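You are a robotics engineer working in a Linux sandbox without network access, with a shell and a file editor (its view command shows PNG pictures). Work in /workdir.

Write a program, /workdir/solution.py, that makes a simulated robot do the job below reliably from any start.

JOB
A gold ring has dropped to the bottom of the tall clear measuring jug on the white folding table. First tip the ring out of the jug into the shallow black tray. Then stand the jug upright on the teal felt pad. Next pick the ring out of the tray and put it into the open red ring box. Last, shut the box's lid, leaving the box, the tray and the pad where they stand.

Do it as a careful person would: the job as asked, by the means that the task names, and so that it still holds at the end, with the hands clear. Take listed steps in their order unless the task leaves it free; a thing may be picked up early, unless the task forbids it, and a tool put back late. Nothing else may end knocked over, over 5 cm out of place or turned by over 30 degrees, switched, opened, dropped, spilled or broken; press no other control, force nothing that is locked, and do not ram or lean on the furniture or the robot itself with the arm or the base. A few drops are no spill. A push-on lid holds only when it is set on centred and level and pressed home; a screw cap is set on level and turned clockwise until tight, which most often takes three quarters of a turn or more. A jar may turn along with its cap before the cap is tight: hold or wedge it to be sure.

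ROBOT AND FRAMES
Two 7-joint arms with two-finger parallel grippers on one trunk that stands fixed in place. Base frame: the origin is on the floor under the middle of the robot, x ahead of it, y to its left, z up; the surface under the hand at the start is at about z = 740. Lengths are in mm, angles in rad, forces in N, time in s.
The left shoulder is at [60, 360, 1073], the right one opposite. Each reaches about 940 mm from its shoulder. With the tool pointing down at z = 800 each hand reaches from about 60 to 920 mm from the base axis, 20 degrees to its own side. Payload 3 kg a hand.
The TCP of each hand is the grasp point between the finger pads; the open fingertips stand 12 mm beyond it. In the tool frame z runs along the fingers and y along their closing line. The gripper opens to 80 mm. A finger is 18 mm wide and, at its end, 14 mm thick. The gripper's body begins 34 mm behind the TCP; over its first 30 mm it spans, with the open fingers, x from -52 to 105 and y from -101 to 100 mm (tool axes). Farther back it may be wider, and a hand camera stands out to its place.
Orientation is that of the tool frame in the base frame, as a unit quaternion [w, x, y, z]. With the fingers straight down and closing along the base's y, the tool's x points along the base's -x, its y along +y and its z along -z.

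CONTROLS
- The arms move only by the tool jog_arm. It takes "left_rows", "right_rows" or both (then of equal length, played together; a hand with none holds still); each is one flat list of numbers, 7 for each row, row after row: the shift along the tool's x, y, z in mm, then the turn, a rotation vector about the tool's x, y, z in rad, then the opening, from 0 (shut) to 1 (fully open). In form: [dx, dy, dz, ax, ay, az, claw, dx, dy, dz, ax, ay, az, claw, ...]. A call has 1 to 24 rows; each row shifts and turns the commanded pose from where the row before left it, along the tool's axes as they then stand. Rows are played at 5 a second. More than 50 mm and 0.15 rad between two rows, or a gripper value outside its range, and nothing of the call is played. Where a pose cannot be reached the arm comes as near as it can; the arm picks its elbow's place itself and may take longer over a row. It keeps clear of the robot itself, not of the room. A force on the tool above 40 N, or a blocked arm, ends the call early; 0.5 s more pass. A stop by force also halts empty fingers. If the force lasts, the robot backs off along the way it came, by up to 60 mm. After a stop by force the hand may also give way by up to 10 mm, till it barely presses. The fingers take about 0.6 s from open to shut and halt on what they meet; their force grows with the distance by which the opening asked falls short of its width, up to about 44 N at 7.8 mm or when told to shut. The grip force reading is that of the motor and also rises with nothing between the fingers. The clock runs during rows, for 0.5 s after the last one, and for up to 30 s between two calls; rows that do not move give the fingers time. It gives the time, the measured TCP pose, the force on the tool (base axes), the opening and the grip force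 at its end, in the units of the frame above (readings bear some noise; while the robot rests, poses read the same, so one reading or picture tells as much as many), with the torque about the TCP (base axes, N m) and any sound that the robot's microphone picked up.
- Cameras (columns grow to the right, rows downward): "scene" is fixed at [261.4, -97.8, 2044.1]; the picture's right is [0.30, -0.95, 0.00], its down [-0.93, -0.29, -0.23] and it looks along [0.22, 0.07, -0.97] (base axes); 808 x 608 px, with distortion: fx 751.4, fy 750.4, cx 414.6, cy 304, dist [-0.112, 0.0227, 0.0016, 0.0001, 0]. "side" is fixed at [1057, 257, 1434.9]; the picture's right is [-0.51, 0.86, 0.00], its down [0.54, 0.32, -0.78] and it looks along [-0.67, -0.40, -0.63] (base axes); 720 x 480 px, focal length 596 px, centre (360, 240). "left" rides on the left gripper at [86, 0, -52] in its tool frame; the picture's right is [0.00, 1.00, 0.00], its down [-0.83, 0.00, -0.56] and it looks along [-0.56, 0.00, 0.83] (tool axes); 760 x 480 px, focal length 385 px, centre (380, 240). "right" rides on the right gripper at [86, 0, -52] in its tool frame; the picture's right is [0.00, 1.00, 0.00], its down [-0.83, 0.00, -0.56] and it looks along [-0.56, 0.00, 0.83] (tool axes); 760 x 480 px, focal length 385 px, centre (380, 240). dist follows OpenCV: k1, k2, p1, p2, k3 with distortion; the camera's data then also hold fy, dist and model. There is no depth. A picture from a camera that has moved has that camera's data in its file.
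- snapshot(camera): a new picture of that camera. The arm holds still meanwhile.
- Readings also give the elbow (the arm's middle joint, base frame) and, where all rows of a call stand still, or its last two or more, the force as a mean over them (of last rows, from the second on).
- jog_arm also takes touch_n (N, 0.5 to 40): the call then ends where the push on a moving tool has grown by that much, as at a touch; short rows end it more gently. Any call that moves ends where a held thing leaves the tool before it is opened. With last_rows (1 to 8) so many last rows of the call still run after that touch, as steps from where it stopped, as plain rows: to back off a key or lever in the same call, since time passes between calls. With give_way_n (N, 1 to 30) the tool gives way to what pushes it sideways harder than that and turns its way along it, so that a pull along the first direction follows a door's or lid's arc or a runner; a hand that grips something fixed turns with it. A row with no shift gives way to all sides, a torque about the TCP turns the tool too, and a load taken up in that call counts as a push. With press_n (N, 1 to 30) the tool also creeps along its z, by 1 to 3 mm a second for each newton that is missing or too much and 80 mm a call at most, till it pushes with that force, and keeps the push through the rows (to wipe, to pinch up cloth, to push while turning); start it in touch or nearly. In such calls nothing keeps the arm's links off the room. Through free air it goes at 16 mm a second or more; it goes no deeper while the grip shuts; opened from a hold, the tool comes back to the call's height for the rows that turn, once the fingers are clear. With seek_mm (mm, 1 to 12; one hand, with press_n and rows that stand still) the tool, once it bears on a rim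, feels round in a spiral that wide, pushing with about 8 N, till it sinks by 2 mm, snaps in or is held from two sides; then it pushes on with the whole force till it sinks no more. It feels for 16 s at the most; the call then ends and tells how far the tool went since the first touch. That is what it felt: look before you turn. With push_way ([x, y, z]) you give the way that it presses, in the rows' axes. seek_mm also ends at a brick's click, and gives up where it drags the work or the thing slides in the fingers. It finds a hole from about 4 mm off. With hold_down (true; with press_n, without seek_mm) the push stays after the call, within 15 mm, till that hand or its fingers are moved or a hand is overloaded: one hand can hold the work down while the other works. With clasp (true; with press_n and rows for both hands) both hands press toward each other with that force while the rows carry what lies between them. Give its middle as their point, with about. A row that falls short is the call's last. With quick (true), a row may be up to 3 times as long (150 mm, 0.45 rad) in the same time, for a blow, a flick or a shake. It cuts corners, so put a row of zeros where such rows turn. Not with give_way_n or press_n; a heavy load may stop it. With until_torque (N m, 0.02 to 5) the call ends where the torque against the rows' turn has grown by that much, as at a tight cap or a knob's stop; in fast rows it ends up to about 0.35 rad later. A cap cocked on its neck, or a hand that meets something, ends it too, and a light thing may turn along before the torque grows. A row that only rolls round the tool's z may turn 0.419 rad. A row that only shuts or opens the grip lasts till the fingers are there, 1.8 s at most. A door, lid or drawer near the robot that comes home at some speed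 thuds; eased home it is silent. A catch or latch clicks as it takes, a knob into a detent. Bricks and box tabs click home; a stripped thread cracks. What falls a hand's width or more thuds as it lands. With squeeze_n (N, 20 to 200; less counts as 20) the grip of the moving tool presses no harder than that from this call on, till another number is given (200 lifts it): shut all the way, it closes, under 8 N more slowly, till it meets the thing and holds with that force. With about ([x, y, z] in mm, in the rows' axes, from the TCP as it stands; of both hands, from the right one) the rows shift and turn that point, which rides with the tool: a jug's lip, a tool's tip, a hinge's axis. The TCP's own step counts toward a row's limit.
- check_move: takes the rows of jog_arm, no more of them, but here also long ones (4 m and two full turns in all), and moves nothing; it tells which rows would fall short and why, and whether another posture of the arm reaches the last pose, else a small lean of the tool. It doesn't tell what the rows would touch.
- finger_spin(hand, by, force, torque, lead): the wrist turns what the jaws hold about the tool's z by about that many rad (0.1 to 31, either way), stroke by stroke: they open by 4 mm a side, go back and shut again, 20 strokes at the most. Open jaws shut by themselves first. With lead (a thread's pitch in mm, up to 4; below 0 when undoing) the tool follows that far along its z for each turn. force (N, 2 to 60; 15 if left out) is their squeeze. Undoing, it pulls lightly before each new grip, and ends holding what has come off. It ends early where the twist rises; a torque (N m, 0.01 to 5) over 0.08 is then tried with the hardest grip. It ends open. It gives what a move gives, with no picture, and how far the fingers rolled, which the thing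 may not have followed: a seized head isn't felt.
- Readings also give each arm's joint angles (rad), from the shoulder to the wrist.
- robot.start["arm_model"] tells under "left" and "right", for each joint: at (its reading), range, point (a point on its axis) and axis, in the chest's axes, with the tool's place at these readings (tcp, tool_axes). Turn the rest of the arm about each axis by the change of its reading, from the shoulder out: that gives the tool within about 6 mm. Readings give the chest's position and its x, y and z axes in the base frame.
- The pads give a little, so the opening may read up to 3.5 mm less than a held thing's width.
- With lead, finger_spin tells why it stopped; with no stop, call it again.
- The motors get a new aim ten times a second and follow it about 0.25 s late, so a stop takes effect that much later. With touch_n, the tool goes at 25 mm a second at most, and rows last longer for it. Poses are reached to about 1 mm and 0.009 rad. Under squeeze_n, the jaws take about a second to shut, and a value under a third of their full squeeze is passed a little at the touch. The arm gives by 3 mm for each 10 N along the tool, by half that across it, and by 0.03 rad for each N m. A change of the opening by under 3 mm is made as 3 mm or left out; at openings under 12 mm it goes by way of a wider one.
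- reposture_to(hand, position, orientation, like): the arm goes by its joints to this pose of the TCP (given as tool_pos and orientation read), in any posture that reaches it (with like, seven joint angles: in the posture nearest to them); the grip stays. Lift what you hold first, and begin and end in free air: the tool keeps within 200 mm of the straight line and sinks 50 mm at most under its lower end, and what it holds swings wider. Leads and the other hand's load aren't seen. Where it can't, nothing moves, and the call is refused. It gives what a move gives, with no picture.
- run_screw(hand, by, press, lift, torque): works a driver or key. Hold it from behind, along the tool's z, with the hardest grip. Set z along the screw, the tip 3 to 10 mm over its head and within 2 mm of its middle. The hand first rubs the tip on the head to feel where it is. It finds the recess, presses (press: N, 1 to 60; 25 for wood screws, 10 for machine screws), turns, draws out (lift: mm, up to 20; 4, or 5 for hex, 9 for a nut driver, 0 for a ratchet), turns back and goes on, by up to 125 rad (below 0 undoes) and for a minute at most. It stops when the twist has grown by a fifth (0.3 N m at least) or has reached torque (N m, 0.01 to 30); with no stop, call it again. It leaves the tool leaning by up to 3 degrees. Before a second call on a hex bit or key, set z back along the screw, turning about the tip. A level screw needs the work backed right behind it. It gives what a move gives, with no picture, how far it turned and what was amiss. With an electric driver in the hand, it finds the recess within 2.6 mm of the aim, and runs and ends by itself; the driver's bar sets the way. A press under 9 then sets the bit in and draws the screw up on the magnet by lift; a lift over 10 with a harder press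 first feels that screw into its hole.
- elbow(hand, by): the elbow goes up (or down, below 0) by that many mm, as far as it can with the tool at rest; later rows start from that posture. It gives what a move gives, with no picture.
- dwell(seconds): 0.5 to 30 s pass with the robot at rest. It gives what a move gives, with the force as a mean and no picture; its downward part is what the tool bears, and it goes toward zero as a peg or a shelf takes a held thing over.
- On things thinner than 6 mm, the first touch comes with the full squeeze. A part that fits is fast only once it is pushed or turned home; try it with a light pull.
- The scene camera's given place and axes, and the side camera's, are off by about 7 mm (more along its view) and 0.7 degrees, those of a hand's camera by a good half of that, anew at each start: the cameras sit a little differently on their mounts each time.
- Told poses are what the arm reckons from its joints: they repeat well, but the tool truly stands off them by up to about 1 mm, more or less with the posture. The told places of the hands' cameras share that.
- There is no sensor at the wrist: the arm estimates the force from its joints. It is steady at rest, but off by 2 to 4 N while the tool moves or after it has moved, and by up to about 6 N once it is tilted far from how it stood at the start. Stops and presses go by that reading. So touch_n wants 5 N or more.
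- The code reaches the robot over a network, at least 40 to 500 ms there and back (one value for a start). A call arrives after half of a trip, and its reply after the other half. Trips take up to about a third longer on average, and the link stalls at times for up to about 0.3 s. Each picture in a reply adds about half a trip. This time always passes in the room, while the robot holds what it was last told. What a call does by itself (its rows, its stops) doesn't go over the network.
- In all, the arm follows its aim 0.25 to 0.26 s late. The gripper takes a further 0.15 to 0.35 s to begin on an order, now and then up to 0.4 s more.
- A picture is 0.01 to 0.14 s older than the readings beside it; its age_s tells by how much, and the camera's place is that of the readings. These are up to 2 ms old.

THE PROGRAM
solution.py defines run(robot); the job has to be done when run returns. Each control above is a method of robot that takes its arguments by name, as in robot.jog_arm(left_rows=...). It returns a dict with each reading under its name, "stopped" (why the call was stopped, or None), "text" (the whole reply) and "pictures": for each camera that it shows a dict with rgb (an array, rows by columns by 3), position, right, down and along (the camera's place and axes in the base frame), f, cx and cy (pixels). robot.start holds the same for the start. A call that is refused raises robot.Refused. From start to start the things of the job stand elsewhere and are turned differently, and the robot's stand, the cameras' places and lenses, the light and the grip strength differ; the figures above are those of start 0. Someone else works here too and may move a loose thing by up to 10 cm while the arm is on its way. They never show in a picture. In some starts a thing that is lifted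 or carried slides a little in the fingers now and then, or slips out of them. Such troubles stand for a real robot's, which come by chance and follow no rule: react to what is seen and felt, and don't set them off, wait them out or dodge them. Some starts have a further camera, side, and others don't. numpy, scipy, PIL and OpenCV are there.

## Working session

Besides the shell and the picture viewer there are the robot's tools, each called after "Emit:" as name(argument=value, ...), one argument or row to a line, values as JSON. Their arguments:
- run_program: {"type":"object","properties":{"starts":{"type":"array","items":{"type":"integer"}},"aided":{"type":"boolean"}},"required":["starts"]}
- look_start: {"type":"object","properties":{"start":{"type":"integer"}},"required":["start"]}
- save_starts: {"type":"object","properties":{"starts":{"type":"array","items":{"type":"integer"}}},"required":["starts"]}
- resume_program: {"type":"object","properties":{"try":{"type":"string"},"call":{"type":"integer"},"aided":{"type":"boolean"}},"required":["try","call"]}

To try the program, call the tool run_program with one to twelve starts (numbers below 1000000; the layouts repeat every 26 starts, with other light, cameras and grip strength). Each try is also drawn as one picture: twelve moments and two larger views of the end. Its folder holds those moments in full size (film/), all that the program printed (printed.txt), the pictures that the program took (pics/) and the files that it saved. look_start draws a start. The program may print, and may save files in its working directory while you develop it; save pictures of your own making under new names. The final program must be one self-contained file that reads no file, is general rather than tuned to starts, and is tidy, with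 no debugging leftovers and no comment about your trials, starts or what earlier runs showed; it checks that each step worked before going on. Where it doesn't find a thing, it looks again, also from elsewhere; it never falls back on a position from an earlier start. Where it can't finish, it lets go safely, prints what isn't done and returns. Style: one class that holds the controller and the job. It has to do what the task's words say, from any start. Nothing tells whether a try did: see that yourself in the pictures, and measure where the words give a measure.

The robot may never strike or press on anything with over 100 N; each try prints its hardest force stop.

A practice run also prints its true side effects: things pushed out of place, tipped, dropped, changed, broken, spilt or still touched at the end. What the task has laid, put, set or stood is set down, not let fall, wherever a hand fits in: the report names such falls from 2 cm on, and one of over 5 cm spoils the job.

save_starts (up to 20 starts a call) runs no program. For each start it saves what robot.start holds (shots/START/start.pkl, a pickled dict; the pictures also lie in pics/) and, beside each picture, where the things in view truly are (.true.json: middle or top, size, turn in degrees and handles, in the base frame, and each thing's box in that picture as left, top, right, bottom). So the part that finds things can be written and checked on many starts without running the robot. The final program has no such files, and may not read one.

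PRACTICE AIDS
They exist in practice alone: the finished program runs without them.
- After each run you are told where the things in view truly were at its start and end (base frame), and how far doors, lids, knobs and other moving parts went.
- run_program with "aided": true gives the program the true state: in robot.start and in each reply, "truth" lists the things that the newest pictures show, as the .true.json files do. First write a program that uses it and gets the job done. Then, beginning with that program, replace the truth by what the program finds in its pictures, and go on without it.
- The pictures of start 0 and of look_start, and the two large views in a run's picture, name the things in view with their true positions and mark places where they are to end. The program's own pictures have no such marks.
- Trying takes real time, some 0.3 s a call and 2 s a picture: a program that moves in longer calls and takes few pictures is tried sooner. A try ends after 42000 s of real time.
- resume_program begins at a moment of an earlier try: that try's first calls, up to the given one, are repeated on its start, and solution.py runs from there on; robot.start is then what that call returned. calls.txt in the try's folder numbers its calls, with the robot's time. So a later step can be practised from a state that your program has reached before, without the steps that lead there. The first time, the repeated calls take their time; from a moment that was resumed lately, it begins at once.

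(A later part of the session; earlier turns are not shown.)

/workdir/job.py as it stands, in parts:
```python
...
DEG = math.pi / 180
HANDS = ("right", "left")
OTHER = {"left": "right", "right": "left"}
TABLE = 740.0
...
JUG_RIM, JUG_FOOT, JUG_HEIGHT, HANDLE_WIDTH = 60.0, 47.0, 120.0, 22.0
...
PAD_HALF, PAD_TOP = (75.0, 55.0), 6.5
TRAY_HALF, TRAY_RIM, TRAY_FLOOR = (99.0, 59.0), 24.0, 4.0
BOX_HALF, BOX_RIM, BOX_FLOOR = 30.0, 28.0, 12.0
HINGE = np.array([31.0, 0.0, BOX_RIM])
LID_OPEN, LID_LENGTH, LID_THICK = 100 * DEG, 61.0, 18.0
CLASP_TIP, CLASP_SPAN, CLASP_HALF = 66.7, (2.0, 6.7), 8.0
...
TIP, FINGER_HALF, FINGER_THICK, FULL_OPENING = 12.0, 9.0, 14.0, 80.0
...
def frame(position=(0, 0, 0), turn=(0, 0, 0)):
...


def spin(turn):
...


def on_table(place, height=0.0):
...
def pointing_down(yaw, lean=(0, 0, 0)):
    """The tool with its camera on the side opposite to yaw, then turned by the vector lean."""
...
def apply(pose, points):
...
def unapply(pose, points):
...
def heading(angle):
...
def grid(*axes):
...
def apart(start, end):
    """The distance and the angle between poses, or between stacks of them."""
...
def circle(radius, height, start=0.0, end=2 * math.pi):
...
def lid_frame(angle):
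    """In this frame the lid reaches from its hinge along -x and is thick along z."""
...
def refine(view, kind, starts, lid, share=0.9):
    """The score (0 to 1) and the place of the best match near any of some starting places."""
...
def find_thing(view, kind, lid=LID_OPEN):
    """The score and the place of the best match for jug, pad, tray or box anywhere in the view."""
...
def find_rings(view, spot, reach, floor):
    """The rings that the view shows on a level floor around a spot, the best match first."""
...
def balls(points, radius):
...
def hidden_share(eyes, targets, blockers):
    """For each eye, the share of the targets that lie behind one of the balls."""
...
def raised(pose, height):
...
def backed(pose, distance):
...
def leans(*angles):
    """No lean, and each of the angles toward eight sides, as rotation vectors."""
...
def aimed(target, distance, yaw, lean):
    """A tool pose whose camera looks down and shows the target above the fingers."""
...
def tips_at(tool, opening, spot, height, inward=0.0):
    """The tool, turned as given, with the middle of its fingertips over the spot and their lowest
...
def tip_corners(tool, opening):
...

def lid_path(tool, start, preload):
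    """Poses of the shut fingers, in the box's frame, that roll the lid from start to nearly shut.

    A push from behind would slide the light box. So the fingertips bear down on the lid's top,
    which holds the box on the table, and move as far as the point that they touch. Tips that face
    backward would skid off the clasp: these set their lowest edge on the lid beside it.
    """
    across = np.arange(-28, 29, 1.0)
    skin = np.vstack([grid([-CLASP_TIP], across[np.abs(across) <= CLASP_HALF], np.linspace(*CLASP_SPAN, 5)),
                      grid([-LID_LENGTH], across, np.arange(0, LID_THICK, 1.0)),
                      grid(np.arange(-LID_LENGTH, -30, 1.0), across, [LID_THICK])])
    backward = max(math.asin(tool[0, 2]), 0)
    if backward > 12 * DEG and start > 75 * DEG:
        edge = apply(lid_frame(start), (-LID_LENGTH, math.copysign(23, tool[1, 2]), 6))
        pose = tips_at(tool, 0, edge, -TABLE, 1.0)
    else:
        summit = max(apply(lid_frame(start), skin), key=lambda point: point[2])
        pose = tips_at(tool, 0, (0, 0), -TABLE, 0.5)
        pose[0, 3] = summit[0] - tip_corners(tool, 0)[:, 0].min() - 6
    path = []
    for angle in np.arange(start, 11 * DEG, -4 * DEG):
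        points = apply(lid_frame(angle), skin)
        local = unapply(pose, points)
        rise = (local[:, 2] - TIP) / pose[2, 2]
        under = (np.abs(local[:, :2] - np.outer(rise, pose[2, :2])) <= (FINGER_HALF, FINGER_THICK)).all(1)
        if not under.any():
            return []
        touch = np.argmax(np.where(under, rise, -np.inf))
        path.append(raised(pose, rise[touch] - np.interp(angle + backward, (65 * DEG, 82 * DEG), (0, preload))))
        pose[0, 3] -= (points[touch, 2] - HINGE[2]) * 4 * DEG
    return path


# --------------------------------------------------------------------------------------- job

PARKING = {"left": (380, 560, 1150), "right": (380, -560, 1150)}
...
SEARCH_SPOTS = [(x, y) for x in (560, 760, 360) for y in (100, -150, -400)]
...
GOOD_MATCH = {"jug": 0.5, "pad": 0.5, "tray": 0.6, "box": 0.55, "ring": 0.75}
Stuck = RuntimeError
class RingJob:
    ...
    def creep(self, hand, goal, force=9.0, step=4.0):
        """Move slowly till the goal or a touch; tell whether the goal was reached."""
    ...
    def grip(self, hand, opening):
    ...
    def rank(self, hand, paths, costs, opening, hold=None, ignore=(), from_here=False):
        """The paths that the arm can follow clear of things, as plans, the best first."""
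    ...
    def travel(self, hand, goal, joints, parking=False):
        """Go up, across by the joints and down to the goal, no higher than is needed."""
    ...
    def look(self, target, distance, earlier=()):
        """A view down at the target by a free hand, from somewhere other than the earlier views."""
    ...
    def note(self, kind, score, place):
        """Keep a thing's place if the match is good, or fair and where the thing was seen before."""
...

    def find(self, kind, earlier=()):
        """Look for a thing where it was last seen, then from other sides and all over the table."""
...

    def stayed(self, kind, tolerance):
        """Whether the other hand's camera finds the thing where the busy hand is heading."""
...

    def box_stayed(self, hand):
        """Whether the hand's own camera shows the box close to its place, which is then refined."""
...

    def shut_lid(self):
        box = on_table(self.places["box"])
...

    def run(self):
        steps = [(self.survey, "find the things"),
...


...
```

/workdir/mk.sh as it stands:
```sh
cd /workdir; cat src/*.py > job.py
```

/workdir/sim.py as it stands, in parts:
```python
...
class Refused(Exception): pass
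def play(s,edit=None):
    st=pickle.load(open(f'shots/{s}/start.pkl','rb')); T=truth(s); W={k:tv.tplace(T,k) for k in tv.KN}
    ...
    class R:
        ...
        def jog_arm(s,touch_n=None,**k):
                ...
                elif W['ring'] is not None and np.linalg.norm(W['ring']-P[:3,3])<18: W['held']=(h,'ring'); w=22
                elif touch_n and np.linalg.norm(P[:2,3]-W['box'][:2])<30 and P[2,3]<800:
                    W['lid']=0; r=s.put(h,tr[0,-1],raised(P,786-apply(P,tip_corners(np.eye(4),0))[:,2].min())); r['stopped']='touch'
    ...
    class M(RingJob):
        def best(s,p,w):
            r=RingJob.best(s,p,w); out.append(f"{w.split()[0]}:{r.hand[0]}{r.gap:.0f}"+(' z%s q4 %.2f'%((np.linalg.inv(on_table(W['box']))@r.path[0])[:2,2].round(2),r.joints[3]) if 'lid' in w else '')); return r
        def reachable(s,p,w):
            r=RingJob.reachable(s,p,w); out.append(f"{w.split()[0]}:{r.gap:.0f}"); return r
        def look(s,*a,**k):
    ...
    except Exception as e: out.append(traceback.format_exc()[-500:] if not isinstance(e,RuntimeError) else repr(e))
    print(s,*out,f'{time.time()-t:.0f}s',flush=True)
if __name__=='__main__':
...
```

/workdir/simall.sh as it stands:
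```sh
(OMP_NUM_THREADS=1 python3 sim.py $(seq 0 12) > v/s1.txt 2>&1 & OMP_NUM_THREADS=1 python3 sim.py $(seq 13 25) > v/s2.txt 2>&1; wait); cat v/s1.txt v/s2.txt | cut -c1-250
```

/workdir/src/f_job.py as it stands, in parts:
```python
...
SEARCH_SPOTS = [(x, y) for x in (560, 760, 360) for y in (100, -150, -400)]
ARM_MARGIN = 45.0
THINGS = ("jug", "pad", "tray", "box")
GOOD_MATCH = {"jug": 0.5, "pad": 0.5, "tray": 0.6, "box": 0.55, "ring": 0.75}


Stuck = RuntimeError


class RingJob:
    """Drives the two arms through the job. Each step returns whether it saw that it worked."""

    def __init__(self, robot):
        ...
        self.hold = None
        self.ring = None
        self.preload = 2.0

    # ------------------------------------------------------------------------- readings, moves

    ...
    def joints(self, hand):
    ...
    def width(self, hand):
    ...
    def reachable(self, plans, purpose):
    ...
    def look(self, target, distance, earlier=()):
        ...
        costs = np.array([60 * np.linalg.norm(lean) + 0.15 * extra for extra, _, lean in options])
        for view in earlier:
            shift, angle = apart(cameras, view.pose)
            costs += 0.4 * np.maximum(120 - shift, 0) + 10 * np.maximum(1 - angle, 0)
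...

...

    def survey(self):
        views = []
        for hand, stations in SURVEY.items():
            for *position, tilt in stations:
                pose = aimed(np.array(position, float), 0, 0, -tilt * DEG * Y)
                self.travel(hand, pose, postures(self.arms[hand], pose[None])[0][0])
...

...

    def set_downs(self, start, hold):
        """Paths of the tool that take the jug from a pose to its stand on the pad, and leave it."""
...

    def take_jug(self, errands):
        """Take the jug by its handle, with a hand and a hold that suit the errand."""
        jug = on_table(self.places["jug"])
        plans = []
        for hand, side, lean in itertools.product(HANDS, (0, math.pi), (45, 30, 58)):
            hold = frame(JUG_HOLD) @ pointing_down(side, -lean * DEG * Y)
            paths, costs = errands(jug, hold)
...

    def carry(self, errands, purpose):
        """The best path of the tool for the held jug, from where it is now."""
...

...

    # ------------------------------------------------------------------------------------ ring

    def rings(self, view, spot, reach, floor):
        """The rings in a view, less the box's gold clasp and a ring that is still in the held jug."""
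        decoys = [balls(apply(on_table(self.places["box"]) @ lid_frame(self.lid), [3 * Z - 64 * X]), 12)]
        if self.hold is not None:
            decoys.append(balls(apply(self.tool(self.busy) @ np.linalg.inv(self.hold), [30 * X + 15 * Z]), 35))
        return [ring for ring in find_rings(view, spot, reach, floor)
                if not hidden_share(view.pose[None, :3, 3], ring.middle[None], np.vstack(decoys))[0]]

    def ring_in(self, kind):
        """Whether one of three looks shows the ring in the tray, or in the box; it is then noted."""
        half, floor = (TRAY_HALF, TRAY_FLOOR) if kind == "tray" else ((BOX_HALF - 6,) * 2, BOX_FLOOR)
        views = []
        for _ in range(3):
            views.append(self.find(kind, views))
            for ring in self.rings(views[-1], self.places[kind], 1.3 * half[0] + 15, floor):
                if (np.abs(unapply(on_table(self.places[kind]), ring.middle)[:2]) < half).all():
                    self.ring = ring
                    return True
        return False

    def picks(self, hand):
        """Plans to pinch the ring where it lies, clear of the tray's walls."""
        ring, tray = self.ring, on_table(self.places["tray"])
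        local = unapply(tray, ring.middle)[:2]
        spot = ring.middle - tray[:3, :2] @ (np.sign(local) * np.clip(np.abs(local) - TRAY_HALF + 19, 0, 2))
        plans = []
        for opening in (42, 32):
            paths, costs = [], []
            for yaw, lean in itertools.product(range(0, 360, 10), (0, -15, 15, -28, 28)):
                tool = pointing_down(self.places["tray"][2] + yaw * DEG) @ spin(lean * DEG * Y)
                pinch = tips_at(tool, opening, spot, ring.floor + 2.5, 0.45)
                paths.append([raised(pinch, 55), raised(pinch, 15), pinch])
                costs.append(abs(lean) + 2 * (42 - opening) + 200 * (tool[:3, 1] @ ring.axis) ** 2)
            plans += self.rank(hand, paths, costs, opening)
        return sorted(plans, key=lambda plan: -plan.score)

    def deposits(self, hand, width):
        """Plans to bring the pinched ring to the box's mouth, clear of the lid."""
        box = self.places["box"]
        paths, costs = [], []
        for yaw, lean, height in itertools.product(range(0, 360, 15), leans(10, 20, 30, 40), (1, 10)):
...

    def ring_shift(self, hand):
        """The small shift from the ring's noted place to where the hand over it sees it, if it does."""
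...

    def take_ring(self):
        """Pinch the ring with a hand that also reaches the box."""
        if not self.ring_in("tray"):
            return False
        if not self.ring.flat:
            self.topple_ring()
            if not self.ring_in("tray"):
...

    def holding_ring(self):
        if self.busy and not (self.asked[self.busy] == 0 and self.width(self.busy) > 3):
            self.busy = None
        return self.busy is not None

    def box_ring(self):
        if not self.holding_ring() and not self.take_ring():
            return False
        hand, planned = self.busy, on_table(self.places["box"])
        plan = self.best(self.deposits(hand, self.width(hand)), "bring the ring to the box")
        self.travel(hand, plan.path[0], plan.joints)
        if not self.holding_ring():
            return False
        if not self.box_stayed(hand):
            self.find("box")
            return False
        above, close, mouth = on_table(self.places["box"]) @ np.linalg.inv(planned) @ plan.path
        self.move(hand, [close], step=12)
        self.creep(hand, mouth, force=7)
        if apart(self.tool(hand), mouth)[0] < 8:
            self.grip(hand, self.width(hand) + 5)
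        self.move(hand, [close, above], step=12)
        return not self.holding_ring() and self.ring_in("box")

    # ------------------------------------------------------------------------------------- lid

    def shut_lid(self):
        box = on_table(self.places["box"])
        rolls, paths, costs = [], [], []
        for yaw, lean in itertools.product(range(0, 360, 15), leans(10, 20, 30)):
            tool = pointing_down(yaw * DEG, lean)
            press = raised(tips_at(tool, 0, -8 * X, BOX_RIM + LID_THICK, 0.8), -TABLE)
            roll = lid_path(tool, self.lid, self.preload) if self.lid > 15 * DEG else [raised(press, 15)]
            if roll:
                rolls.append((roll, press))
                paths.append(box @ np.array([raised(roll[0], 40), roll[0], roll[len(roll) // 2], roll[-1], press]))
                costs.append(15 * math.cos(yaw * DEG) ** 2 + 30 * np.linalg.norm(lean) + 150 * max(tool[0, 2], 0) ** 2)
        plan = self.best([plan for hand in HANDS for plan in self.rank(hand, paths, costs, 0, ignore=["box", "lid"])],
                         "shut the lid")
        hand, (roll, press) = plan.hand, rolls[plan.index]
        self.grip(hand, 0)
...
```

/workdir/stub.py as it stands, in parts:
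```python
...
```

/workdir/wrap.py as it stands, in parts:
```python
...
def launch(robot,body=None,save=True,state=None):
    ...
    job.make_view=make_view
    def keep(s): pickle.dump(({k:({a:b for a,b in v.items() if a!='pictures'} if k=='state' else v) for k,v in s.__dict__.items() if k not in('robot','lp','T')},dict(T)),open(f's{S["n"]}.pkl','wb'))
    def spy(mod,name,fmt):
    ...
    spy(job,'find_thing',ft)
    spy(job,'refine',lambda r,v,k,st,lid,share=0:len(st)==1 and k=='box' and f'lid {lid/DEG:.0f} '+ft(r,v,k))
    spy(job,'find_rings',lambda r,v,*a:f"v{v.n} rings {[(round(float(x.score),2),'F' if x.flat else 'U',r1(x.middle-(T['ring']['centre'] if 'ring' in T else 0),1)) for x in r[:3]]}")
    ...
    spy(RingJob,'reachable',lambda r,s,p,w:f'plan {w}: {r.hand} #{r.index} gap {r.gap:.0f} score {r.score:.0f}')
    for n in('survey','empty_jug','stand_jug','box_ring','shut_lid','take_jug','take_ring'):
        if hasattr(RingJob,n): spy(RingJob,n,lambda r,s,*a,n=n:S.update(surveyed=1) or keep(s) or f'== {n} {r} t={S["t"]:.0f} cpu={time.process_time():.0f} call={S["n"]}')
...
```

```bash
cd /workdir && cp -r src src_bak17 && python3 - <<'EOF'
import re
p='src/e_paths.py'; s=open(p).read()
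i=s.index('def lid_path')
s=s[:i]+'''def lid_path(tool, start, preload):
    """Poses of the shut fingers, in the box's frame, that take a steep lid half down, or else shut it.

    A push from behind would slide the light box. So the fingertips bear down on a steep lid's end,
    which holds the box on the table, and move as far as the point that they touch. Tips that face
    backward would skid off the clasp: these set their lowest edge on the lid beside it.
    """
    across = np.arange(-28, 29, 1.0)
    skin = np.vstack([grid([-CLASP_TIP], across[np.abs(across) <= CLASP_HALF], np.linspace(*CLASP_SPAN, 5)),
                      grid([-LID_LENGTH], across, np.arange(0, LID_THICK, 1.0)),
                      grid(np.arange(-LID_LENGTH, -15, 1.0), across, [LID_THICK])])
    pose, front = tips_at(tool, 0, (0, 0), -TABLE, 0.5), tip_corners(tool, 0)[:, 0].min()
    if start <= LID_STEEP:
        start, end = start + 12 * DEG, 0.0
        pose[0, 3] = apply(lid_frame(start), (-50, 0, LID_THICK))[0] - front
    elif tool[0, 2] > 0.2 and start > 80 * DEG:
        end = 52 * DEG
        pose = tips_at(tool, 0, apply(lid_frame(start), (-LID_LENGTH, math.copysign(23, tool[1, 2]), 6)), -TABLE, 1.0)
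    else:
        end = 32 * DEG
        pose[0, 3] = max(apply(lid_frame(start), skin), key=lambda point: point[2])[0] - front - 6
    path = []
    angles, step = np.linspace(start, end, round((start - end) / (4 * DEG)) + 1, retstep=True)
    for angle in angles:
        points = apply(lid_frame(angle), skin)
        local = unapply(pose, points)
        rise = (local[:, 2] - TIP) / pose[2, 2]
        under = (np.abs(local[:, :2] - np.outer(rise, pose[2, :2])) <= (FINGER_HALF, FINGER_THICK)).all(1)
        if not under.any():
            return []
        touch = np.argmax(np.where(under, rise, -np.inf))
        path.append(raised(pose, rise[touch] - np.interp(angle, (65 * DEG, 82 * DEG), (0, preload))))
        pose[0, 3] += (points[touch, 2] - HINGE[2]) * step
    return path
'''
open(p,'w').write(s)
p='src/a_head.py'; s=open(p).read()
s=s.replace("LID_OPEN, LID_LENGTH, LID_THICK = 100 * DEG, 61.0, 18.0","LID_OPEN, LID_STEEP, LID_LENGTH, LID_THICK = 100 * DEG, 50 * DEG, 61.0, 18.0")
open(p,'w').write(s)
p='src/f_job.py'; s=open(p).read()
i=s.index('    def shut_lid'); j=s.index('    def run(self)')
s=s[:i]+'''    def push_lid(self):
        """Take the lid one stage further, and tell whether it was then felt and seen to be shut."""
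        box, steep, home = on_table(self.places["box"]), self.lid > LID_STEEP, False
        pushes, paths, costs = [], [], []
        for yaw, lean in itertools.product(np.arange(0, 360, 15) * DEG, leans(10, 20, 30)):
            tool = pointing_down(yaw, lean)
            push = lid_path(tool, self.lid, self.preload)
            if push:
                pushes.append(push)
                paths.append(box @ np.array([raised(push[0], 45), push[0], push[len(push) // 2], push[-1]]))
                costs.append(15 * math.cos(yaw) ** 2 + 30 * np.linalg.norm(lean) + 400 * steep * max(tool[0, 2], 0) ** 2)
        plans = [plan for hand in HANDS for plan in self.rank(hand, paths, costs, 0, ignore=["box", "lid"])]
        plan = self.best(plans, "shut the lid")
        hand = plan.hand
        self.grip(hand, 0)
        self.travel(hand, plan.path[0], plan.joints)
        if self.box_stayed(hand):
            push = on_table(self.places["box"]) @ pushes[plan.index]
            self.move(hand, [raised(push[0], 10)], step=10)
            if steep:
                self.move(hand, push, step=6)
                self.preload = min(self.preload + 1, 4)
            elif self.move(hand, [*push[:-3], raised(push[-1], 7)], step=6, touch_n=20):
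                home = self.press(hand, push[-1])
            self.move(hand, [raised(self.tool(hand), 60)], step=12)
        self.grip(hand, FULL_OPENING)
        return self.find_lid() == 0 and home

    def press(self, hand, goal):
        """Press down, harder if need be, and tell whether the tool stopped at the goal's height."""
        for force in (9, 22):
            self.creep(hand, raised(goal, -12), force, step=1.5)
            if abs(self.tool(hand)[2, 3] - goal[2, 3]) < 3.5:
                return True
        return False

    def find_lid(self):
        """Look at the box, and note its place and how far its lid stands open."""
        angles = np.array([0, 15, 30, 45, 60, 75, 88, 100]) * DEG
        for view in self.looks("box"):
            matches = [refine(view, "box", [self.places["box"]], angle) for angle in angles]
            if max(score for score, _ in matches) < GOOD_MATCH["box"]:
                matches = [find_thing(view, "box", angle) for angle in angles]
            best = np.argmax([score for score, _ in matches])
            if self.note("box", *matches[best]):
                self.lid = angles[best]
                return self.lid
        raise Stuck("the box can't be found")

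    def shut_lid(self):
        if self.lid > LID_STEEP:
            self.push_lid()
        return self.lid <= LID_STEEP and self.push_lid()

'''+s[j:]
i=s.index('    def find(self, kind'); j=s.index('    def stayed')
s=s[:i]+'''    def looks(self, kind, earlier=()):
        """Views of where a thing was last seen, from different sides, and then of all the table."""
        height, distance = {"jug": (90, 340), "box": (40, 300)}.get(kind, (0, 380))
        views = list(earlier)
        for spot in ([self.places[kind][:2]] * 3 if kind in self.places else []) + SEARCH_SPOTS:
            view = self.look(np.r_[spot, TABLE + height], distance + 70 * bool(views), views[-2:])
            if view:
                views.append(view)
                yield view

    def find(self, kind, earlier=()):
        """Note where a thing stands, and give the view that shows it. A doubtful match gets a closer look."""
        for view in self.looks(kind, earlier):
            score, place = find_thing(view, kind, self.lid)
            if self.note(kind, score, place):
                return view
            if score > 0.6 * GOOD_MATCH[kind]:
                view = self.look(np.r_[place[:2], TABLE + 50], 360, [view])
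                if view and self.note(kind, *find_thing(view, kind, self.lid)):
                    return view
        raise Stuck(f"the {kind} can't be found")

'''+s[j:]
open(p,'w').write(s)
s=open('wrap.py').read()
s=s.replace("if k not in('robot','lp','T')}","if k not in('robot','lp','T') and not callable(v)}").replace("'take_jug','take_ring')","'take_jug','take_ring','push_lid')")
s=s.replace("spy(job,'refine',lambda r,v,k,st,lid,share=0:len(st)==1 and k=='box' and f'lid {lid/DEG:.0f} '+ft(r,v,k))","spy(job,'refine',lambda r,v,k,st,lid,share=0:len(st)==1 and k=='box' and (share or r[0]>0.55) and f'lid {lid/DEG:.0f} '+ft(r,v,k))")
open('wrap.py','w').write(s)
EOF
sh mk.sh && sh simall.sh
cat > solution.py <<'EOF'
import sys; sys.path.insert(0,'/workdir')
import wrap,job
from job import *
def body(J):
    om=J.move
    def move(hand,path,*a,**k):
        if len(path)>10:
            for i in range(0,len(path),2): r=om(hand,path[i:i+2],*a,**k)
            return r
        return om(hand,path,*a,**k)
    J.move=move
    J.shut_lid() or J.shut_lid()
def run(robot): wrap.launch(robot,body,state='/workdir/runs/016_start8/s93.pkl')
EOF
```

```text
Not done: shut the lid
0 take:l39 tip:39 bring:45 pick:r27 bring:r31 shut:r23 z[-0.  -0.5] q4 1.31 shut:r23 z[-0.  -0.5] q4 1.31 shut:r23 z[-0.  -0.5] q4 1.31 35s
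Not done: shut the lid
1 take:r37 tip:37 bring:50 pick:r27 bring:r9 shut:r50 z[0. 0.] q4 1.42 shut:r50 z[0. 0.] q4 1.42 shut:r50 z[0. 0.] q4 1.42 29s
Not done: shut the lid
2 take:r39 tip:46 bring:50 pick:r27 bring:r13 shut:r33 z[-0. -0.] q4 1.55 shut:r33 z[-0. -0.] q4 1.55 shut:r33 z[-0. -0.] q4 1.55 36s
Not done: shut the lid
3 take:r27 tip:37 bring:44 pick:r27 bring:r21 shut:l50 z[-0. -0.] q4 1.59 shut:l50 z[-0. -0.] q4 1.59 shut:l50 z[-0. -0.] q4 1.59 36s
Not done: shut the lid
4 take:r38 tip:38 bring:45 pick:r27 bring:r31 shut:r46 z[0.24 0.24] q4 0.82 shut:r45 z[0.24 0.24] q4 0.82 shut:r44 z[0.24 0.24] q4 0.82 25s
Not done: shut the lid
5 take:r39 tip:42 bring:45 pick:r27 bring:r31 shut:r8 z[ 0.   -0.17] q4 1.74 shut:r7 z[ 0.   -0.17] q4 1.74 shut:r8 z[ 0.   -0.34] q4 1.73 35s
Not done: shut the lid
6 take:r35 tip:35 bring:45 pick:l27 bring:l31 shut:l37 z[0.   0.34] q4 1.14 shut:l36 z[0.   0.34] q4 1.14 shut:l35 z[0.   0.34] q4 1.14 26s
Not done: shut the lid
7 take:r39 tip:49 bring:45 pick:r27 bring:r31 shut:r28 z[0.  0.5] q4 1.77 shut:r28 z[0.  0.5] q4 1.77 shut:r27 z[0.  0.5] q4 1.77 37s
Not done: shut the lid
8 take:r39 tip:48 bring:45 pick:l27 bring:l31 shut:l39 z[0.5 0. ] q4 0.87 shut:l39 z[0.5 0. ] q4 0.87 shut:l38 z[0.5 0. ] q4 0.87 24s
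Not done: shut the lid
9 take:r27 tip:30 bring:41 pick:r27 bring:r12 shut:r40 z[-0.  0.] q4 1.86 shut:r40 z[-0.  0.] q4 1.86 shut:r40 z[-0.  0.] q4 1.86 35s
Not done: shut the lid
10 take:r32 tip:44 bring:45 pick:l28 bring:l10 shut:l45 z[-0.12  0.12] q4 1.62 shut:l45 z[-0.12  0.12] q4 1.62 shut:l45 z[-0.12  0.12] q4 1.62 32s
Not done: shut the lid
11 take:r40 tip:40 bring:47 pick:r27 bring:r7 shut:r32 z[-0.5 -0. ] q4 1.94 shut:r32 z[-0.5 -0. ] q4 1.94 shut:r32 z[-0.5 -0. ] q4 1.94 34s
Not done: shut the lid
12 take:r36 tip:47 bring:50 pick:l27 bring:l31 shut:r43 z[0. 0.] q4 1.40 shut:r42 z[0. 0.] q4 1.40 shut:r42 z[0. 0.] q4 1.40 29s
Not done: shut the lid
13 take:r39 tip:50 bring:45 pick:r27 bring:r31 shut:l50 z[-0.  -0.5] q4 0.91 shut:l50 z[-0.  -0.5] q4 0.91 shut:l50 z[-0.  -0.5] q4 0.91 24s
Not done: shut the lid
14 take:r39 tip:47 bring:45 pick:r27 bring:r6 shut:l35 z[-0.35 -0.35] q4 1.51 shut:l35 z[-0.35 -0.35] q4 1.51 shut:l35 z[-0.35 -0.35] q4 1.51 26s
Not done: shut the lid
15 take:r31 tip:42 bring:45 pick:l27 bring:l13 shut:l48 z[0. 0.] q4 1.01 shut:l48 z[0. 0.] q4 1.02 shut:l48 z[0. 0.] q4 1.02 28s
Not done: shut the lid
16 take:r39 tip:42 bring:45 pick:l27 bring:l1 shut:l41 z[0.   0.34] q4 1.90 shut:l41 z[0.   0.34] q4 1.90 shut:l41 z[0.   0.34] q4 1.90 32s
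Not done: shut the lid
17 take:r29 tip:30 bring:45 pick:r27 bring:r17 shut:r33 z[-0. -0.] q4 1.58 shut:r33 z[-0. -0.] q4 1.58 shut:r33 z[-0. -0.] q4 1.58 35s
Not done: shut the lid
18 take:l40 tip:40 short[ 151. -241. 1130.] short[ 151. -241. 1130.] bring:50 pick:r27 bring:r31 shut:r15 z[ 0. -0.] q4 1.19 shut:r15 z[ 0. -0.] q4 1.19 shut:r14 z[ 0. -0.] q4 1.19 39s
Not done: shut the lid
19 take:r37 tip:39 bring:38 pick:r27 bring:r12 shut:r38 z[-0. -0.] q4 2.38 shut:r38 z[-0. -0.] q4 2.38 shut:r38 z[-0. -0.] q4 2.38 27s
Not done: shut the lid
20 take:r35 tip:48 bring:50 pick:l11 bring:l17 shut:l50 z[-0.    0.34] q4 1.39 shut:l50 z[-0.    0.34] q4 1.39 shut:l50 z[-0.    0.34] q4 1.39 24s
Not done: shut the lid
21 take:r39 tip:42 bring:43 pick:r27 bring:r17 shut:l34 z[-0. -0.] q4 0.93 shut:l34 z[-0. -0.] q4 0.93 shut:l34 z[-0. -0.] q4 0.93 27s
Not done: shut the lid
22 take:r39 tip:40 bring:45 pick:r27 bring:r31 shut:l31 z[0.12 0.12] q4 1.44 shut:l30 z[0.12 0.12] q4 1.44 shut:l29 z[0.12 0.12] q4 1.44 43s
Not done: shut the lid
23 take:r39 tip:46 bring:45 pick:l28 bring:l31 shut:l50 z[-0.   -0.34] q4 0.97 shut:l50 z[-0.   -0.34] q4 0.97 shut:l50 z[-0.   -0.34] q4 0.97 24s
Not done: shut the lid
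24 take:r39 tip:39 bring:45 pick:l27 bring:l26 shut:r50 z[0. 0.] q4 1.66 shut:r50 z[0. 0.] q4 1.66 shut:r50 z[0. 0.] q4 1.66 37s
Not done: shut the lid
25 take:r39 tip:40 bring:44 pick:r27 bring:r31 shut:r18 z[ 0.   -0.34] q4 1.34 shut:r18 z[ 0.   -0.34] q4 1.34 shut:r12 z[ 0.   -0.17] q4 1.38 39s
```

```bash
cd /workdir && python3 - <<'EOF'
p='src/f_job.py'; s=open(p).read()
def rep(a,b,n=1):
    global s
    assert s.count(a)>=1,a
    s=s.replace(a,b)
def between(a,b,new):
    global s
    i=s.index(a); j=s.index(b,i); s=s[:i]+new+s[j:]
rep('''

Stuck = RuntimeError

''','\n')
rep('raise Stuck','raise RuntimeError')
rep('ARM_MARGIN = 45.0\n','ARM_MARGIN = 45.0\nATTEMPTS = 6\n')
rep('''GOOD_MATCH = {''','''RING_BEDS = {"box": ((BOX_HALF - 6, BOX_HALF - 6), BOX_FLOOR), "tray": (TRAY_HALF, TRAY_FLOOR),
             "pad": (PAD_HALF, PAD_TOP)}
GOOD_MATCH = {''')
rep('''        self.preload = 2.0
''','''        self.preload = 2.0
        self.surveys = 0
''')
rep('''    def survey(self):
        views = []
''','''    def survey(self):
        """Find the things and map the clutter, each time from slightly different stations."""
        views, offset = [], 12 * min(self.surveys, 2) * heading(2.4 * self.surveys)
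        self.surveys += 1
''')
rep("pose = aimed(np.array(position, float), 0, 0, -tilt * DEG * Y)","pose = aimed(position + offset, 0, 0, -tilt * DEG * Y)")
between('    def set_downs','    def take_jug','''    def set_downs(self, start, hold, spot=None):
        """Paths of the tool that take the jug from a pose to its stand on the pad, or else on a spot
        of the table, and leave it."""
        (x, y, _), height = (self.places["pad"], PAD_TOP) if spot is None else (spot, 0)
        paths, costs = [], []
        for yaw, lift in itertools.product(np.arange(0, 360, 15) * DEG, (45, 125)):
            stand = on_table((x, y, yaw), height)
            paths.append([raised(start @ hold, max(TABLE + lift - start[2, 3], 0)), raised(stand @ hold, lift),
                          stand @ hold, backed(stand @ hold, 70)])
            costs.append(0.1 * lift + 5 * apart(start, stand)[1])
        return np.array(paths), np.array(costs)

''')
between('    def carry(','    # ------------------------------------------------------------------------------------ ring','''    def carry(self, errands, purpose, *details):
        """The best path of the tool for the held jug, from where it is now."""
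        paths, costs = errands(self.tool(self.busy) @ np.linalg.inv(self.hold), self.hold, *details)
        plans = self.rank(self.busy, paths, costs, HANDLE_WIDTH, self.hold, from_here=True)
        return self.reachable(plans, purpose).path

    def pour(self):
        """Tip the jug over the tray, and tell whether it went through the whole motion."""
        if not self.holding_jug() and not self.take_jug(self.pours):
            return False
        hand, path = self.busy, self.carry(self.pours, "tip the jug over the tray")
        if not (self.move(hand, path[:2], step=22, turn=0.08) and self.holding_jug() and self.stayed("tray", 10)):
            return False
        if self.move(hand, path[2:4], step=14, turn=0.08):
            self.move(hand, path[4:7], step=5, turn=0.03, touch_n=14)
        if self.holding_jug():
            self.move(hand, path[7:], step=22, turn=0.1)
        return True

    def empty_jug(self):
        """Pour the ring into the tray. A ring that misses the tray is fetched into it."""
        if self.ring is None and not self.pour():
            return False
        if self.ring_in("tray"):
            return True
        if self.ring_astray(self.places["tray"][:2]):
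            self.let_go()
            if self.take_ring():
                self.return_ring()
            return self.ring_in("tray")
        self.ring = None
        return False

    def set_jug_down(self, spot=None):
        """Stand the held jug on the pad, or else on a spot of the table; tell whether it was let go there."""
        self.park(OTHER[self.busy])
        hand, path = self.busy, self.carry(self.set_downs, "set the jug down", spot)
        if not (self.move(hand, path[:2], step=22, turn=0.08) and self.holding_jug()):
            return False
        if spot is None and not self.stayed("pad", 6):
            return False
        self.move(hand, [raised(path[2], 20)], step=15)
        self.creep(hand, raised(path[2], -8), force=5)
        stand = path[2] @ np.linalg.inv(self.hold)
        self.places["jug"] = np.r_[stand[:2, 3], math.atan2(stand[1, 0], stand[0, 0])]
        self.release(hand, 60)
        return True

    def jug_on_pad(self):
        self.note("pad", *find_thing(self.find("jug"), "pad"))
        return np.linalg.norm((self.places["jug"] - self.places["pad"])[:2]) < 15

    def stand_jug(self):
        return (self.holding_jug() or self.take_jug(self.set_downs)) and self.set_jug_down() and self.jug_on_pad()

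''')
between('    def rings(self','    def ring_shift','''    def rings(self, view, spot, reach, floor):
        """The rings in a view, less the box's gold clasp and a ring that is still in the jug."""
        jug = on_table(self.places["jug"]) if self.hold is None else self.tool(self.busy) @ np.linalg.inv(self.hold)
        decoys = np.vstack([balls(apply(on_table(self.places["box"]) @ lid_frame(self.lid), [3 * Z - 64 * X]), 12),
                            balls(apply(jug, circle(18, 12)[::8]), 28)])
        return [ring for ring in find_rings(view, spot, reach, floor)
                if not hidden_share(view.pose[None, :3, 3], ring.middle[None], decoys)[0]]

    def bed(self, ring):
        """What a ring lies in or on, and the height of that floor."""
        for kind, (half, floor) in RING_BEDS.items():
            if (np.abs(unapply(on_table(self.places[kind]), ring.middle)[:2]) < half).all():
                return kind, floor
        return "table", 0.0

    def ring_in(self, kind):
        """Whether one of three looks shows the ring in the tray, or in the box; it is then noted."""
        (half, floor), views = RING_BEDS[kind], []
        for _ in range(3):
            views.append(self.find(kind, views))
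            for ring in self.rings(views[-1], self.places[kind], 1.3 * half[0] + 15, floor):
                if self.bed(ring)[0] == kind:
                    self.ring = ring
                    return True
        return False

    def ring_astray(self, lost):
        """Whether a search of the table, outward from where it was lost, finds the ring; it is then noted."""
        spots = sorted([lost, *SEARCH_SPOTS], key=lambda spot: np.linalg.norm(spot - lost))
        views = []
        for spot in spots[:1] + spots * 2:
            views.append(self.look(np.r_[spot, TABLE], 380, views))
            for glimpse in self.rings(views[-1], np.array(spot), 250, 0) if views[-1] else []:
                view = self.look(glimpse.middle, 280)
                for ring in self.rings(view, glimpse.middle, 35, self.bed(glimpse)[1]) if view else []:
                    self.ring = ring
                    return True
        return False

    def picks(self, hand):
        """Plans to pinch the ring where it lies, clear of the tray's walls."""
        ring, tray = self.ring, on_table(self.places["tray"])
        local = unapply(tray, ring.middle)[:2]
        outward = np.sign(local) * np.clip(np.abs(local) - TRAY_HALF + 19, 0, 2) * (self.bed(ring)[0] == "tray")
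        plans = []
        for opening in (42, 32):
            paths, costs = [], []
            for yaw, lean in itertools.product(range(0, 360, 10), (0, -15, 15, -28, 28)):
                tool = pointing_down(self.places["tray"][2] + yaw * DEG) @ spin(lean * DEG * Y)
                pinch = tips_at(tool, opening, ring.middle - tray[:3, :2] @ outward, ring.floor + 2.5, 0.45)
                paths.append([raised(pinch, 55), raised(pinch, 15), pinch])
                costs.append(abs(lean) + 2 * (42 - opening) + 200 * (tool[:3, 1] @ ring.axis) ** 2)
            plans += self.rank(hand, paths, costs, opening)
        return sorted(plans, key=lambda plan: -plan.score)

    def deposits(self, hand, width):
        """Plans to bring the pinched ring to the box's mouth, clear of the lid."""
        box = self.places["box"]
        paths, costs = [], []
        for yaw, lean, height in itertools.product(range(0, 360, 15), leans(10, 20, 30, 40), (1, 10)):
            tool = spin(box[2] * Z) @ pointing_down(yaw * DEG, lean)
            mouth = tips_at(tool, width, apply(on_table(box), -3 * X), BOX_RIM + height)
            paths.append([frame(-20 * heading(box[2])) @ backed(mouth, 70), backed(mouth, 25), mouth])
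            costs.append(3 * (apply(mouth, TIP * Z)[2] - TABLE - BOX_RIM) + 10 * np.linalg.norm(lean))
        return self.rank(hand, paths, costs, width + 5, ignore=["box"])

    def topple_ring(self):
        """Tip the ring from its edge onto its face with the shut fingers, away from any walls."""
        ring, paths, costs = self.ring, [], []
        middle = self.places.get(self.bed(ring)[0], ring.middle)[:2]
        for way, yaw, lean, height in itertools.product((ring.axis, -ring.axis), (0, math.pi), leans(20), (14, 19)):
            tool = pointing_down(math.atan2(way[1], way[0]) + yaw, lean)
            start, end = (tips_at(tool, 0, ring.middle + shift * way, ring.floor + height) for shift in (-22, 5))
            paths.append([raised(start, 50), start, end, raised(end, 50)])
            costs.append(height + 60 * np.linalg.norm(lean) + 0.5 * np.linalg.norm(end[:2, 3] - middle))
        plan = self.best([plan for hand in HANDS for plan in self.rank(hand, paths, costs, 0)], "lay the ring flat")
        self.grip(plan.hand, 0)
        self.travel(plan.hand, plan.path[0], plan.joints)
        shift = self.ring_shift(plan.hand)
        if shift is not None:
            above, start, end, away = shift @ plan.path
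            if self.move(plan.hand, [raised(start, 15)], step=12) and self.creep(plan.hand, start, force=7):
                self.move(plan.hand, [end], step=4)
            self.move(plan.hand, [away], step=12)

''')
between('    def take_ring','        plans = []\n        for hand in HANDS:\n            for pick','''    def take_ring(self):
        """Pinch the noted ring with a hand that also reaches the box. A ring on its edge is laid flat instead."""
        if not self.ring.flat:
            self.topple_ring()
            return False
''')
between('    def holding_ring','    # ------------------------------------------------------------------------------------- lid','''    def holding_ring(self):
        """Whether the ring is still between the fingers; if it has left them, it is noted as lost there."""
        if self.busy and self.hold is None and not (self.asked[self.busy] == 0 and self.width(self.busy) > 3):
            self.lost, self.busy = self.tool(self.busy)[:2, 3], None
        return self.busy is not None and self.hold is None

    def lay_ring(self, hand, above, close, end):
        """Take the ring down from above, and let it go if the fingers get to the end."""
        self.move(hand, [close], step=12)
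        self.creep(hand, end, force=7)
        if apart(self.tool(hand), end)[0] < 8:
            self.grip(hand, self.width(hand) + 5)
        self.move(hand, [close, above], step=12)

    def return_ring(self):
        """Lay the held ring in the middle of the tray."""
        hand, tray = self.busy, self.places["tray"]
        options = list(itertools.product(np.arange(0, 360, 30) * DEG, leans(15, 30)))
        ends = [tips_at(pointing_down(*option), self.width(hand), tray, TRAY_FLOOR + 5) for option in options]
        plan = self.best(self.rank(hand, [[raised(end, 70), raised(end, 20), end] for end in ends],
                                   [60 * np.linalg.norm(lean) for _, lean in options], self.width(hand) + 5),
                         "bring the ring to the tray")
        self.travel(hand, plan.path[0], plan.joints)
        self.lay_ring(hand, *plan.path)
        self.holding_ring()

    def bring_ring(self):
        """Lay the held ring in the box."""
        hand, planned = self.busy, on_table(self.places["box"])
        plan = self.best(self.deposits(hand, self.width(hand)), "bring the ring to the box")
        self.travel(hand, plan.path[0], plan.joints)
        if self.holding_ring():
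            if self.box_stayed(hand):
                self.lay_ring(hand, *on_table(self.places["box"]) @ np.linalg.inv(planned) @ plan.path)
            else:
                self.find("box")

    def box_ring(self):
        if not self.holding_ring():
            if not (self.ring_in("tray") or self.ring_in("box") or self.ring_astray(self.lost)):
                raise RuntimeError("the ring can't be found")
            if self.bed(self.ring)[0] == "box" and self.ring.flat:
                return True
            if not self.take_ring():
                return False
        self.bring_ring()
        return not self.holding_ring() and self.ring_in("box") and self.ring.flat

''')
between('    def run(self)','def run(robot)','''    # ------------------------------------------------------------------------------- whole job

    def let_go(self):
        """Stand a held jug where it was taken from, or lay a held ring in the tray, and take the hands away."""
        if self.holding_jug():
            in_the_way = self.ring and np.linalg.norm((self.ring.middle - self.places["jug"])[:2]) < 130
            self.set_jug_down(None if in_the_way else self.places["jug"])
        if self.holding_ring():
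            self.return_ring()
        for hand in HANDS:
            self.park(hand)
        return self.busy is None

    def manage(self, step):
        """Try a step till it has worked. Where it gets stuck, the hands let go and look over the table anew."""
        stuck = 0
        for _ in range(ATTEMPTS):
            try:
                if stuck and self.let_go() and step != self.survey:
                    self.survey()
                if step():
                    return True
                stuck = 0
            except (RuntimeError, self.robot.Refused) as trouble:
                print("Held up:", trouble)
                stuck += 1
                if stuck == 3:
                    break
        return False

    def run(self):
        steps = [(self.survey, "find the things"),
                 (self.empty_jug, "tip the ring into the tray"),
                 (self.stand_jug, "stand the jug on the pad"),
                 (self.box_ring, "put the ring into the box"),
                 (self.shut_lid, "shut the lid"),
                 (lambda: self.jug_on_pad() or self.stand_jug(), "see that the jug still stands on the pad")]
        undone = [name for _, name in itertools.dropwhile(lambda step: self.manage(step[0]), steps)]
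        if not self.manage(self.let_go):
            undone.append("take the hands away")
        print("Not done: " + "; ".join(undone) if undone else "The job is done.")


''')
rep("        self.ring = None\n        self.preload","        self.ring = None\n        self.lost = None\n        self.preload")
rep('''        for view in earlier:
            shift''','''        for view in filter(None, earlier):
            shift''')
rep('''            if not (self.ring_in("tray") or self.ring_in("box") or self.ring_astray(self.lost)):''','''            lost = self.ring.middle[:2] if self.lost is None else self.lost
            if not (self.ring_in("tray") or self.ring_in("box") or self.ring_astray(lost)):''')
open(p,'w').write(s)
s=open('sim.py').read()
s=s.replace("elif touch_n and np.linalg.norm(P[:2,3]-W['box'][:2])<30 and P[2,3]<800:","elif not touch_n and np.linalg.norm(P[:2,3]-W['box'][:2])<45 and P[2,3]<842 and len(rows)>5: W['lid']=min(W['lid'],30*DEG)\n                elif touch_n and np.linalg.norm(P[:2,3]-W['box'][:2])<30 and P[2,3]<796:")
s=s.replace("""out.append(f"{w.split()[0]}:{r.hand[0]}{r.gap:.0f}"+(' z%s q4 %.2f'%((np.linalg.inv(on_table(W['box']))@r.path[0])[:2,2].round(2),r.joints[3]) if 'lid' in w else ''))""","""zu=(np.linalg.inv(on_table(W['box']))@r.path[0])[0,2]; out.append(f"{w[0]}{r.hand[0].upper()}{r.gap:.0f}"+(f'z{zu:.1f}' if 'lid' in w and zu>.2 else ''))""")
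s=s.replace("""out.append(f"{w.split()[0]}:{r.gap:.0f}")""","""out.append(f"{r.gap:.0f}")""")
s=s.replace("def play(s,edit=None):","job.print=lambda *a:None if 'is done' in a[0] else print(*a)\ndef play(s,edit=None):").replace(""",f'{time.time()-t:.0f}s',flush=True)""",",flush=True)")
open('sim.py','w').write(s)
EOF
sh mk.sh && sh simall.sh
```

```text
0 tL39 39 45 pR27 bR31 sR23 sR35
1 tR37 37 50 pR27 bR9 sR50 sR49
2 tR39 46 50 pR27 bR13 sR33 sR32
3 tR27 37 44 pR27 bR21 sL50 sR50
4 tR38 38 45 pR27 bR31 sR46z0.2 sL36z0.2
5 tR39 42 45 pR27 bR31 sR8 sR35
6 tR35 35 45 pL27 bL31 sL37 sL42z0.2
7 tR39 49 45 pR27 bR31 sR28 sR38
8 tR39 48 45 pL27 bL31 sL39z0.5 sL37z0.3
9 tR27 30 41 pR27 bR12 sR40 sR50
10 tR32 44 45 pL28 bL10 sL45 sL39
11 tR40 40 47 pR27 bR7 sR32 sR32
12 tR36 47 50 pL27 bL31 sR43 sR37
13 tR39 50 45 pR27 bR31 sL50 sL37z0.2
14 tR39 47 45 pR27 bR6 sL35 sL28
15 tR31 42 45 pL27 bL13 sL48 sL37
16 tR39 42 45 pL27 bL1 sL41 sL32
17 tR29 30 45 pR27 bR17 sR33 sR34
18 tL40 40 short[ 151. -241. 1130.] short[ 151. -241. 1130.] 50 pR27 bR31 sR15 sL33
19 tR37 39 38 pR27 bR12 sR38 sR40
20 tR35 48 50 pL11 bL17 sL50 sL49
21 tR39 42 43 pR27 bR17 sL34 sL36
22 tR39 40 45 pR27 bR31 sL31 sR35
23 tR39 46 45 pL28 bL31 sL50 sL44
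24 tR39 39 45 pL27 bL26 sR50 sR50
25 tR39 40 44 pR27 bR31 sR18 sR37
```

Emit:
resume_program(
  try="016_start8",
  call=93,
  aided=true,
)

```text
start 8: the program ran to its end; ended at 233 s after 31 calls; force stops 0; side effects: none; picture: runs/018_start8/film.png
truly, at the start (base frame, mm): measuring jug middle [630.0, 115.0, 800.0], turned -90.0 degrees; parts tray middle [546.0, -197.0, 752.0], turned 168.0 degrees; felt sleeve middle [495.0, 100.0, 743.0], turned -90.0 degrees; ring middle [627.0, 130.0, 748.0], turned -90.0 degrees; ring box middle [823.0, 42.0, 754.0], turned -118.0 degrees; ring box lid middle [863.0, 21.0, 798.0], turned to 100.0 degrees (shut 0.0, open 100.0); open wax tin middle [820.0, 165.0, 747.0], turned -90.0 degrees; suede bag middle [906.0, -141.0, 879.0], turned -150.0 degrees; round bag middle [880.0, -286.0, 829.0], turned -80.0 degrees; polishing cloth middle [755.0, -413.0, 741.0], its own corners [[683.0, -213.0, 741.0], [700.0, -610.0, 742.0], [818.0, -611.0, 741.0], [801.0, -214.0, 741.0]], 100% lying open
truly, at the end (base frame, mm): measuring jug middle [508.0, 91.0, 806.0], turned -30.0 degrees; parts tray middle [546.0, -197.0, 752.0], turned 168.0 degrees; felt sleeve middle [495.0, 100.0, 743.0], turned -90.0 degrees; ring middle [834.0, 38.0, 756.0], turned -115.0 degrees; ring box middle [823.0, 43.0, 754.0], turned -117.0 degrees; ring box lid middle [823.0, 43.0, 777.0], turned to -0.0 degrees (shut 0.0, open 100.0); foundation bottle cap middle [900.0, 5.0, 828.0], turned -90.0 degrees; foundation bottle middle [900.0, 5.0, 787.0], turned -90.0 degrees; suede bag middle [906.0, -141.0, 879.0], turned -150.0 degrees; open wax tin middle [820.0, 165.0, 747.0], turned -90.0 degrees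; perfume bottle cap middle [1020.0, -12.0, 827.0], turned -80.0 degrees; wax sponge middle [920.0, 175.0, 753.0]; perfume bottle middle [1020.0, -12.0, 785.0], turned -80.0 degrees; round bag middle [880.0, -286.0, 829.0], turned -80.0 degrees; powder compact lid middle [1039.0, 80.0, 755.0], turned to -0.0 degrees (shut 0.0, open 115.0); powder compact middle [1040.0, 80.0, 745.0], turned -70.0 degrees
truly, parts that move: ring box lid turns from 0 (shut) to 100 (open) degrees: 100 at the start, -0 to 100 on the way, -0 at the end; powder compact lid turns from 0 (shut) to 115 (open) degrees: -0 at the start, -0 to -0 on the way, -0 at the end
```

```bash
cd /workdir && cut -c1-200 runs/018_start8/log.txt; cp stub.py solution.py
```

```text
   plan shut the lid: left #373 gap 3 score -106 q [0.4, 1.1, 0.0, 0.9, 0.0, 0.6, -2.7]
1 183s jog l [752.2, 1.4, 988.9] w 0.0 Fz -2.0
2 186s rep l [763.5, 32.5, 989.9] w 0.0 Fz -0.9
3 188s jog l [857.7, -9.7, 889.1] w 0.0 Fz -1.5
   lid 100 v0 box 0.77 err [0.4, -0.4, 0.0]
6 191s jog l [856.8, -10.7, 853.8] w 0.0 Fz -2.0
7 192s jog l [853.7, -10.3, 845.2] w 0.0 Fz 0.8 lid[861, 21, 799, 97, 0]
8 193s jog l [845.7, -5.1, 846.0] w 0.0 Fz 3.1 lid[857, 24, 800, 88, 0]
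9 194s jog l [838.3, -1.6, 846.0] w 0.0 Fz 7.4 lid[853, 26, 801, 81, 0]
10 196s jog l [830.0, 3.3, 840.1] w 0.0 Fz 2.5 ring[829, 39, 767, -116, 23] box[830, 39, 765, -118, 23] lid[853, 27, 797, 38, 0]
11 197s jog l [823.9, 8.2, 842.9] w 0.0 Fz -1.9 ring[833, 38, 756, -115, 0] box[823, 43, 754, -117, 0] lid[832, 39, 793, 34, 0]
12 198s jog l [816.3, 10.3, 839.5] w 0.0 Fz -2.3
13 199s jog l [812.7, 12.8, 840.0] w 0.0 Fz -2.6
14 200s jog l [812.2, 13.1, 899.0] w 0.0 Fz -0.2
15 202s jog l [812.3, 13.0, 899.3] w 80.0 Fz 0.3
16 204s rep l [743.2, 41.9, 988.9] w 80.0 Fz -2.3
   lid 0 v1 box 0.59 err [0.6, 1.2, 7.7]
   lid 30 v1 box 0.78 err [0.4, 0.4, 0.0]
   lid 45 v1 box 0.76 err [-1.0, 0.8, -0.5]
   == push_lid False t=205 cpu=5 call=18
   plan shut the lid: left #565 gap 38 score 57 q [0.4, 1.0, 0.0, 1.0, 0.0, 0.7, -0.6]
19 210s jog l [742.8, 42.1, 988.7] w 0.0 Fz -2.6
20 214s rep l [839.1, 40.0, 874.7] w 0.0 Fz -2.7
   lid 30 v2 box 0.48 err [3.2, -2.0, 1.3]
23 216s jog l [842.2, 37.7, 839.7] w 0.0 Fz -0.4
24 219s jog l [818.4, 48.6, 809.6] w 0.0 Fz -0.6 lid[823, 43, 782, 8, 0]
25 222s jog l [819.5, 48.2, 801.8] w 0.0 Fz 2.0 lid[824, 43, 777, 0, 0] STOP stopped in row 12 (left hand): the force on the tool changed by as much as was asked; the  HEARD thud
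26 225s jog l [819.5, 48.2, 801.8] w 0.0 Fz 1.3 STOP stopped in row 7 (left hand): the force on the tool changed by as much as was asked; the c
27 226s jog l [818.8, 48.7, 860.4] w 0.0 Fz -3.2
28 228s jog l [818.8, 48.6, 860.6] w 80.0 Fz -3.0
29 231s rep l [756.2, 0.4, 989.1] w 80.0 Fz -1.0
   lid 0 v3 box 0.81 err [0.6, -0.4, -0.2]
   lid 15 v3 box 0.80 err [-1.4, -1.2, 1.3]
   == push_lid True t=232 cpu=8 call=31
   == shut_lid True t=232 cpu=8 call=31
```

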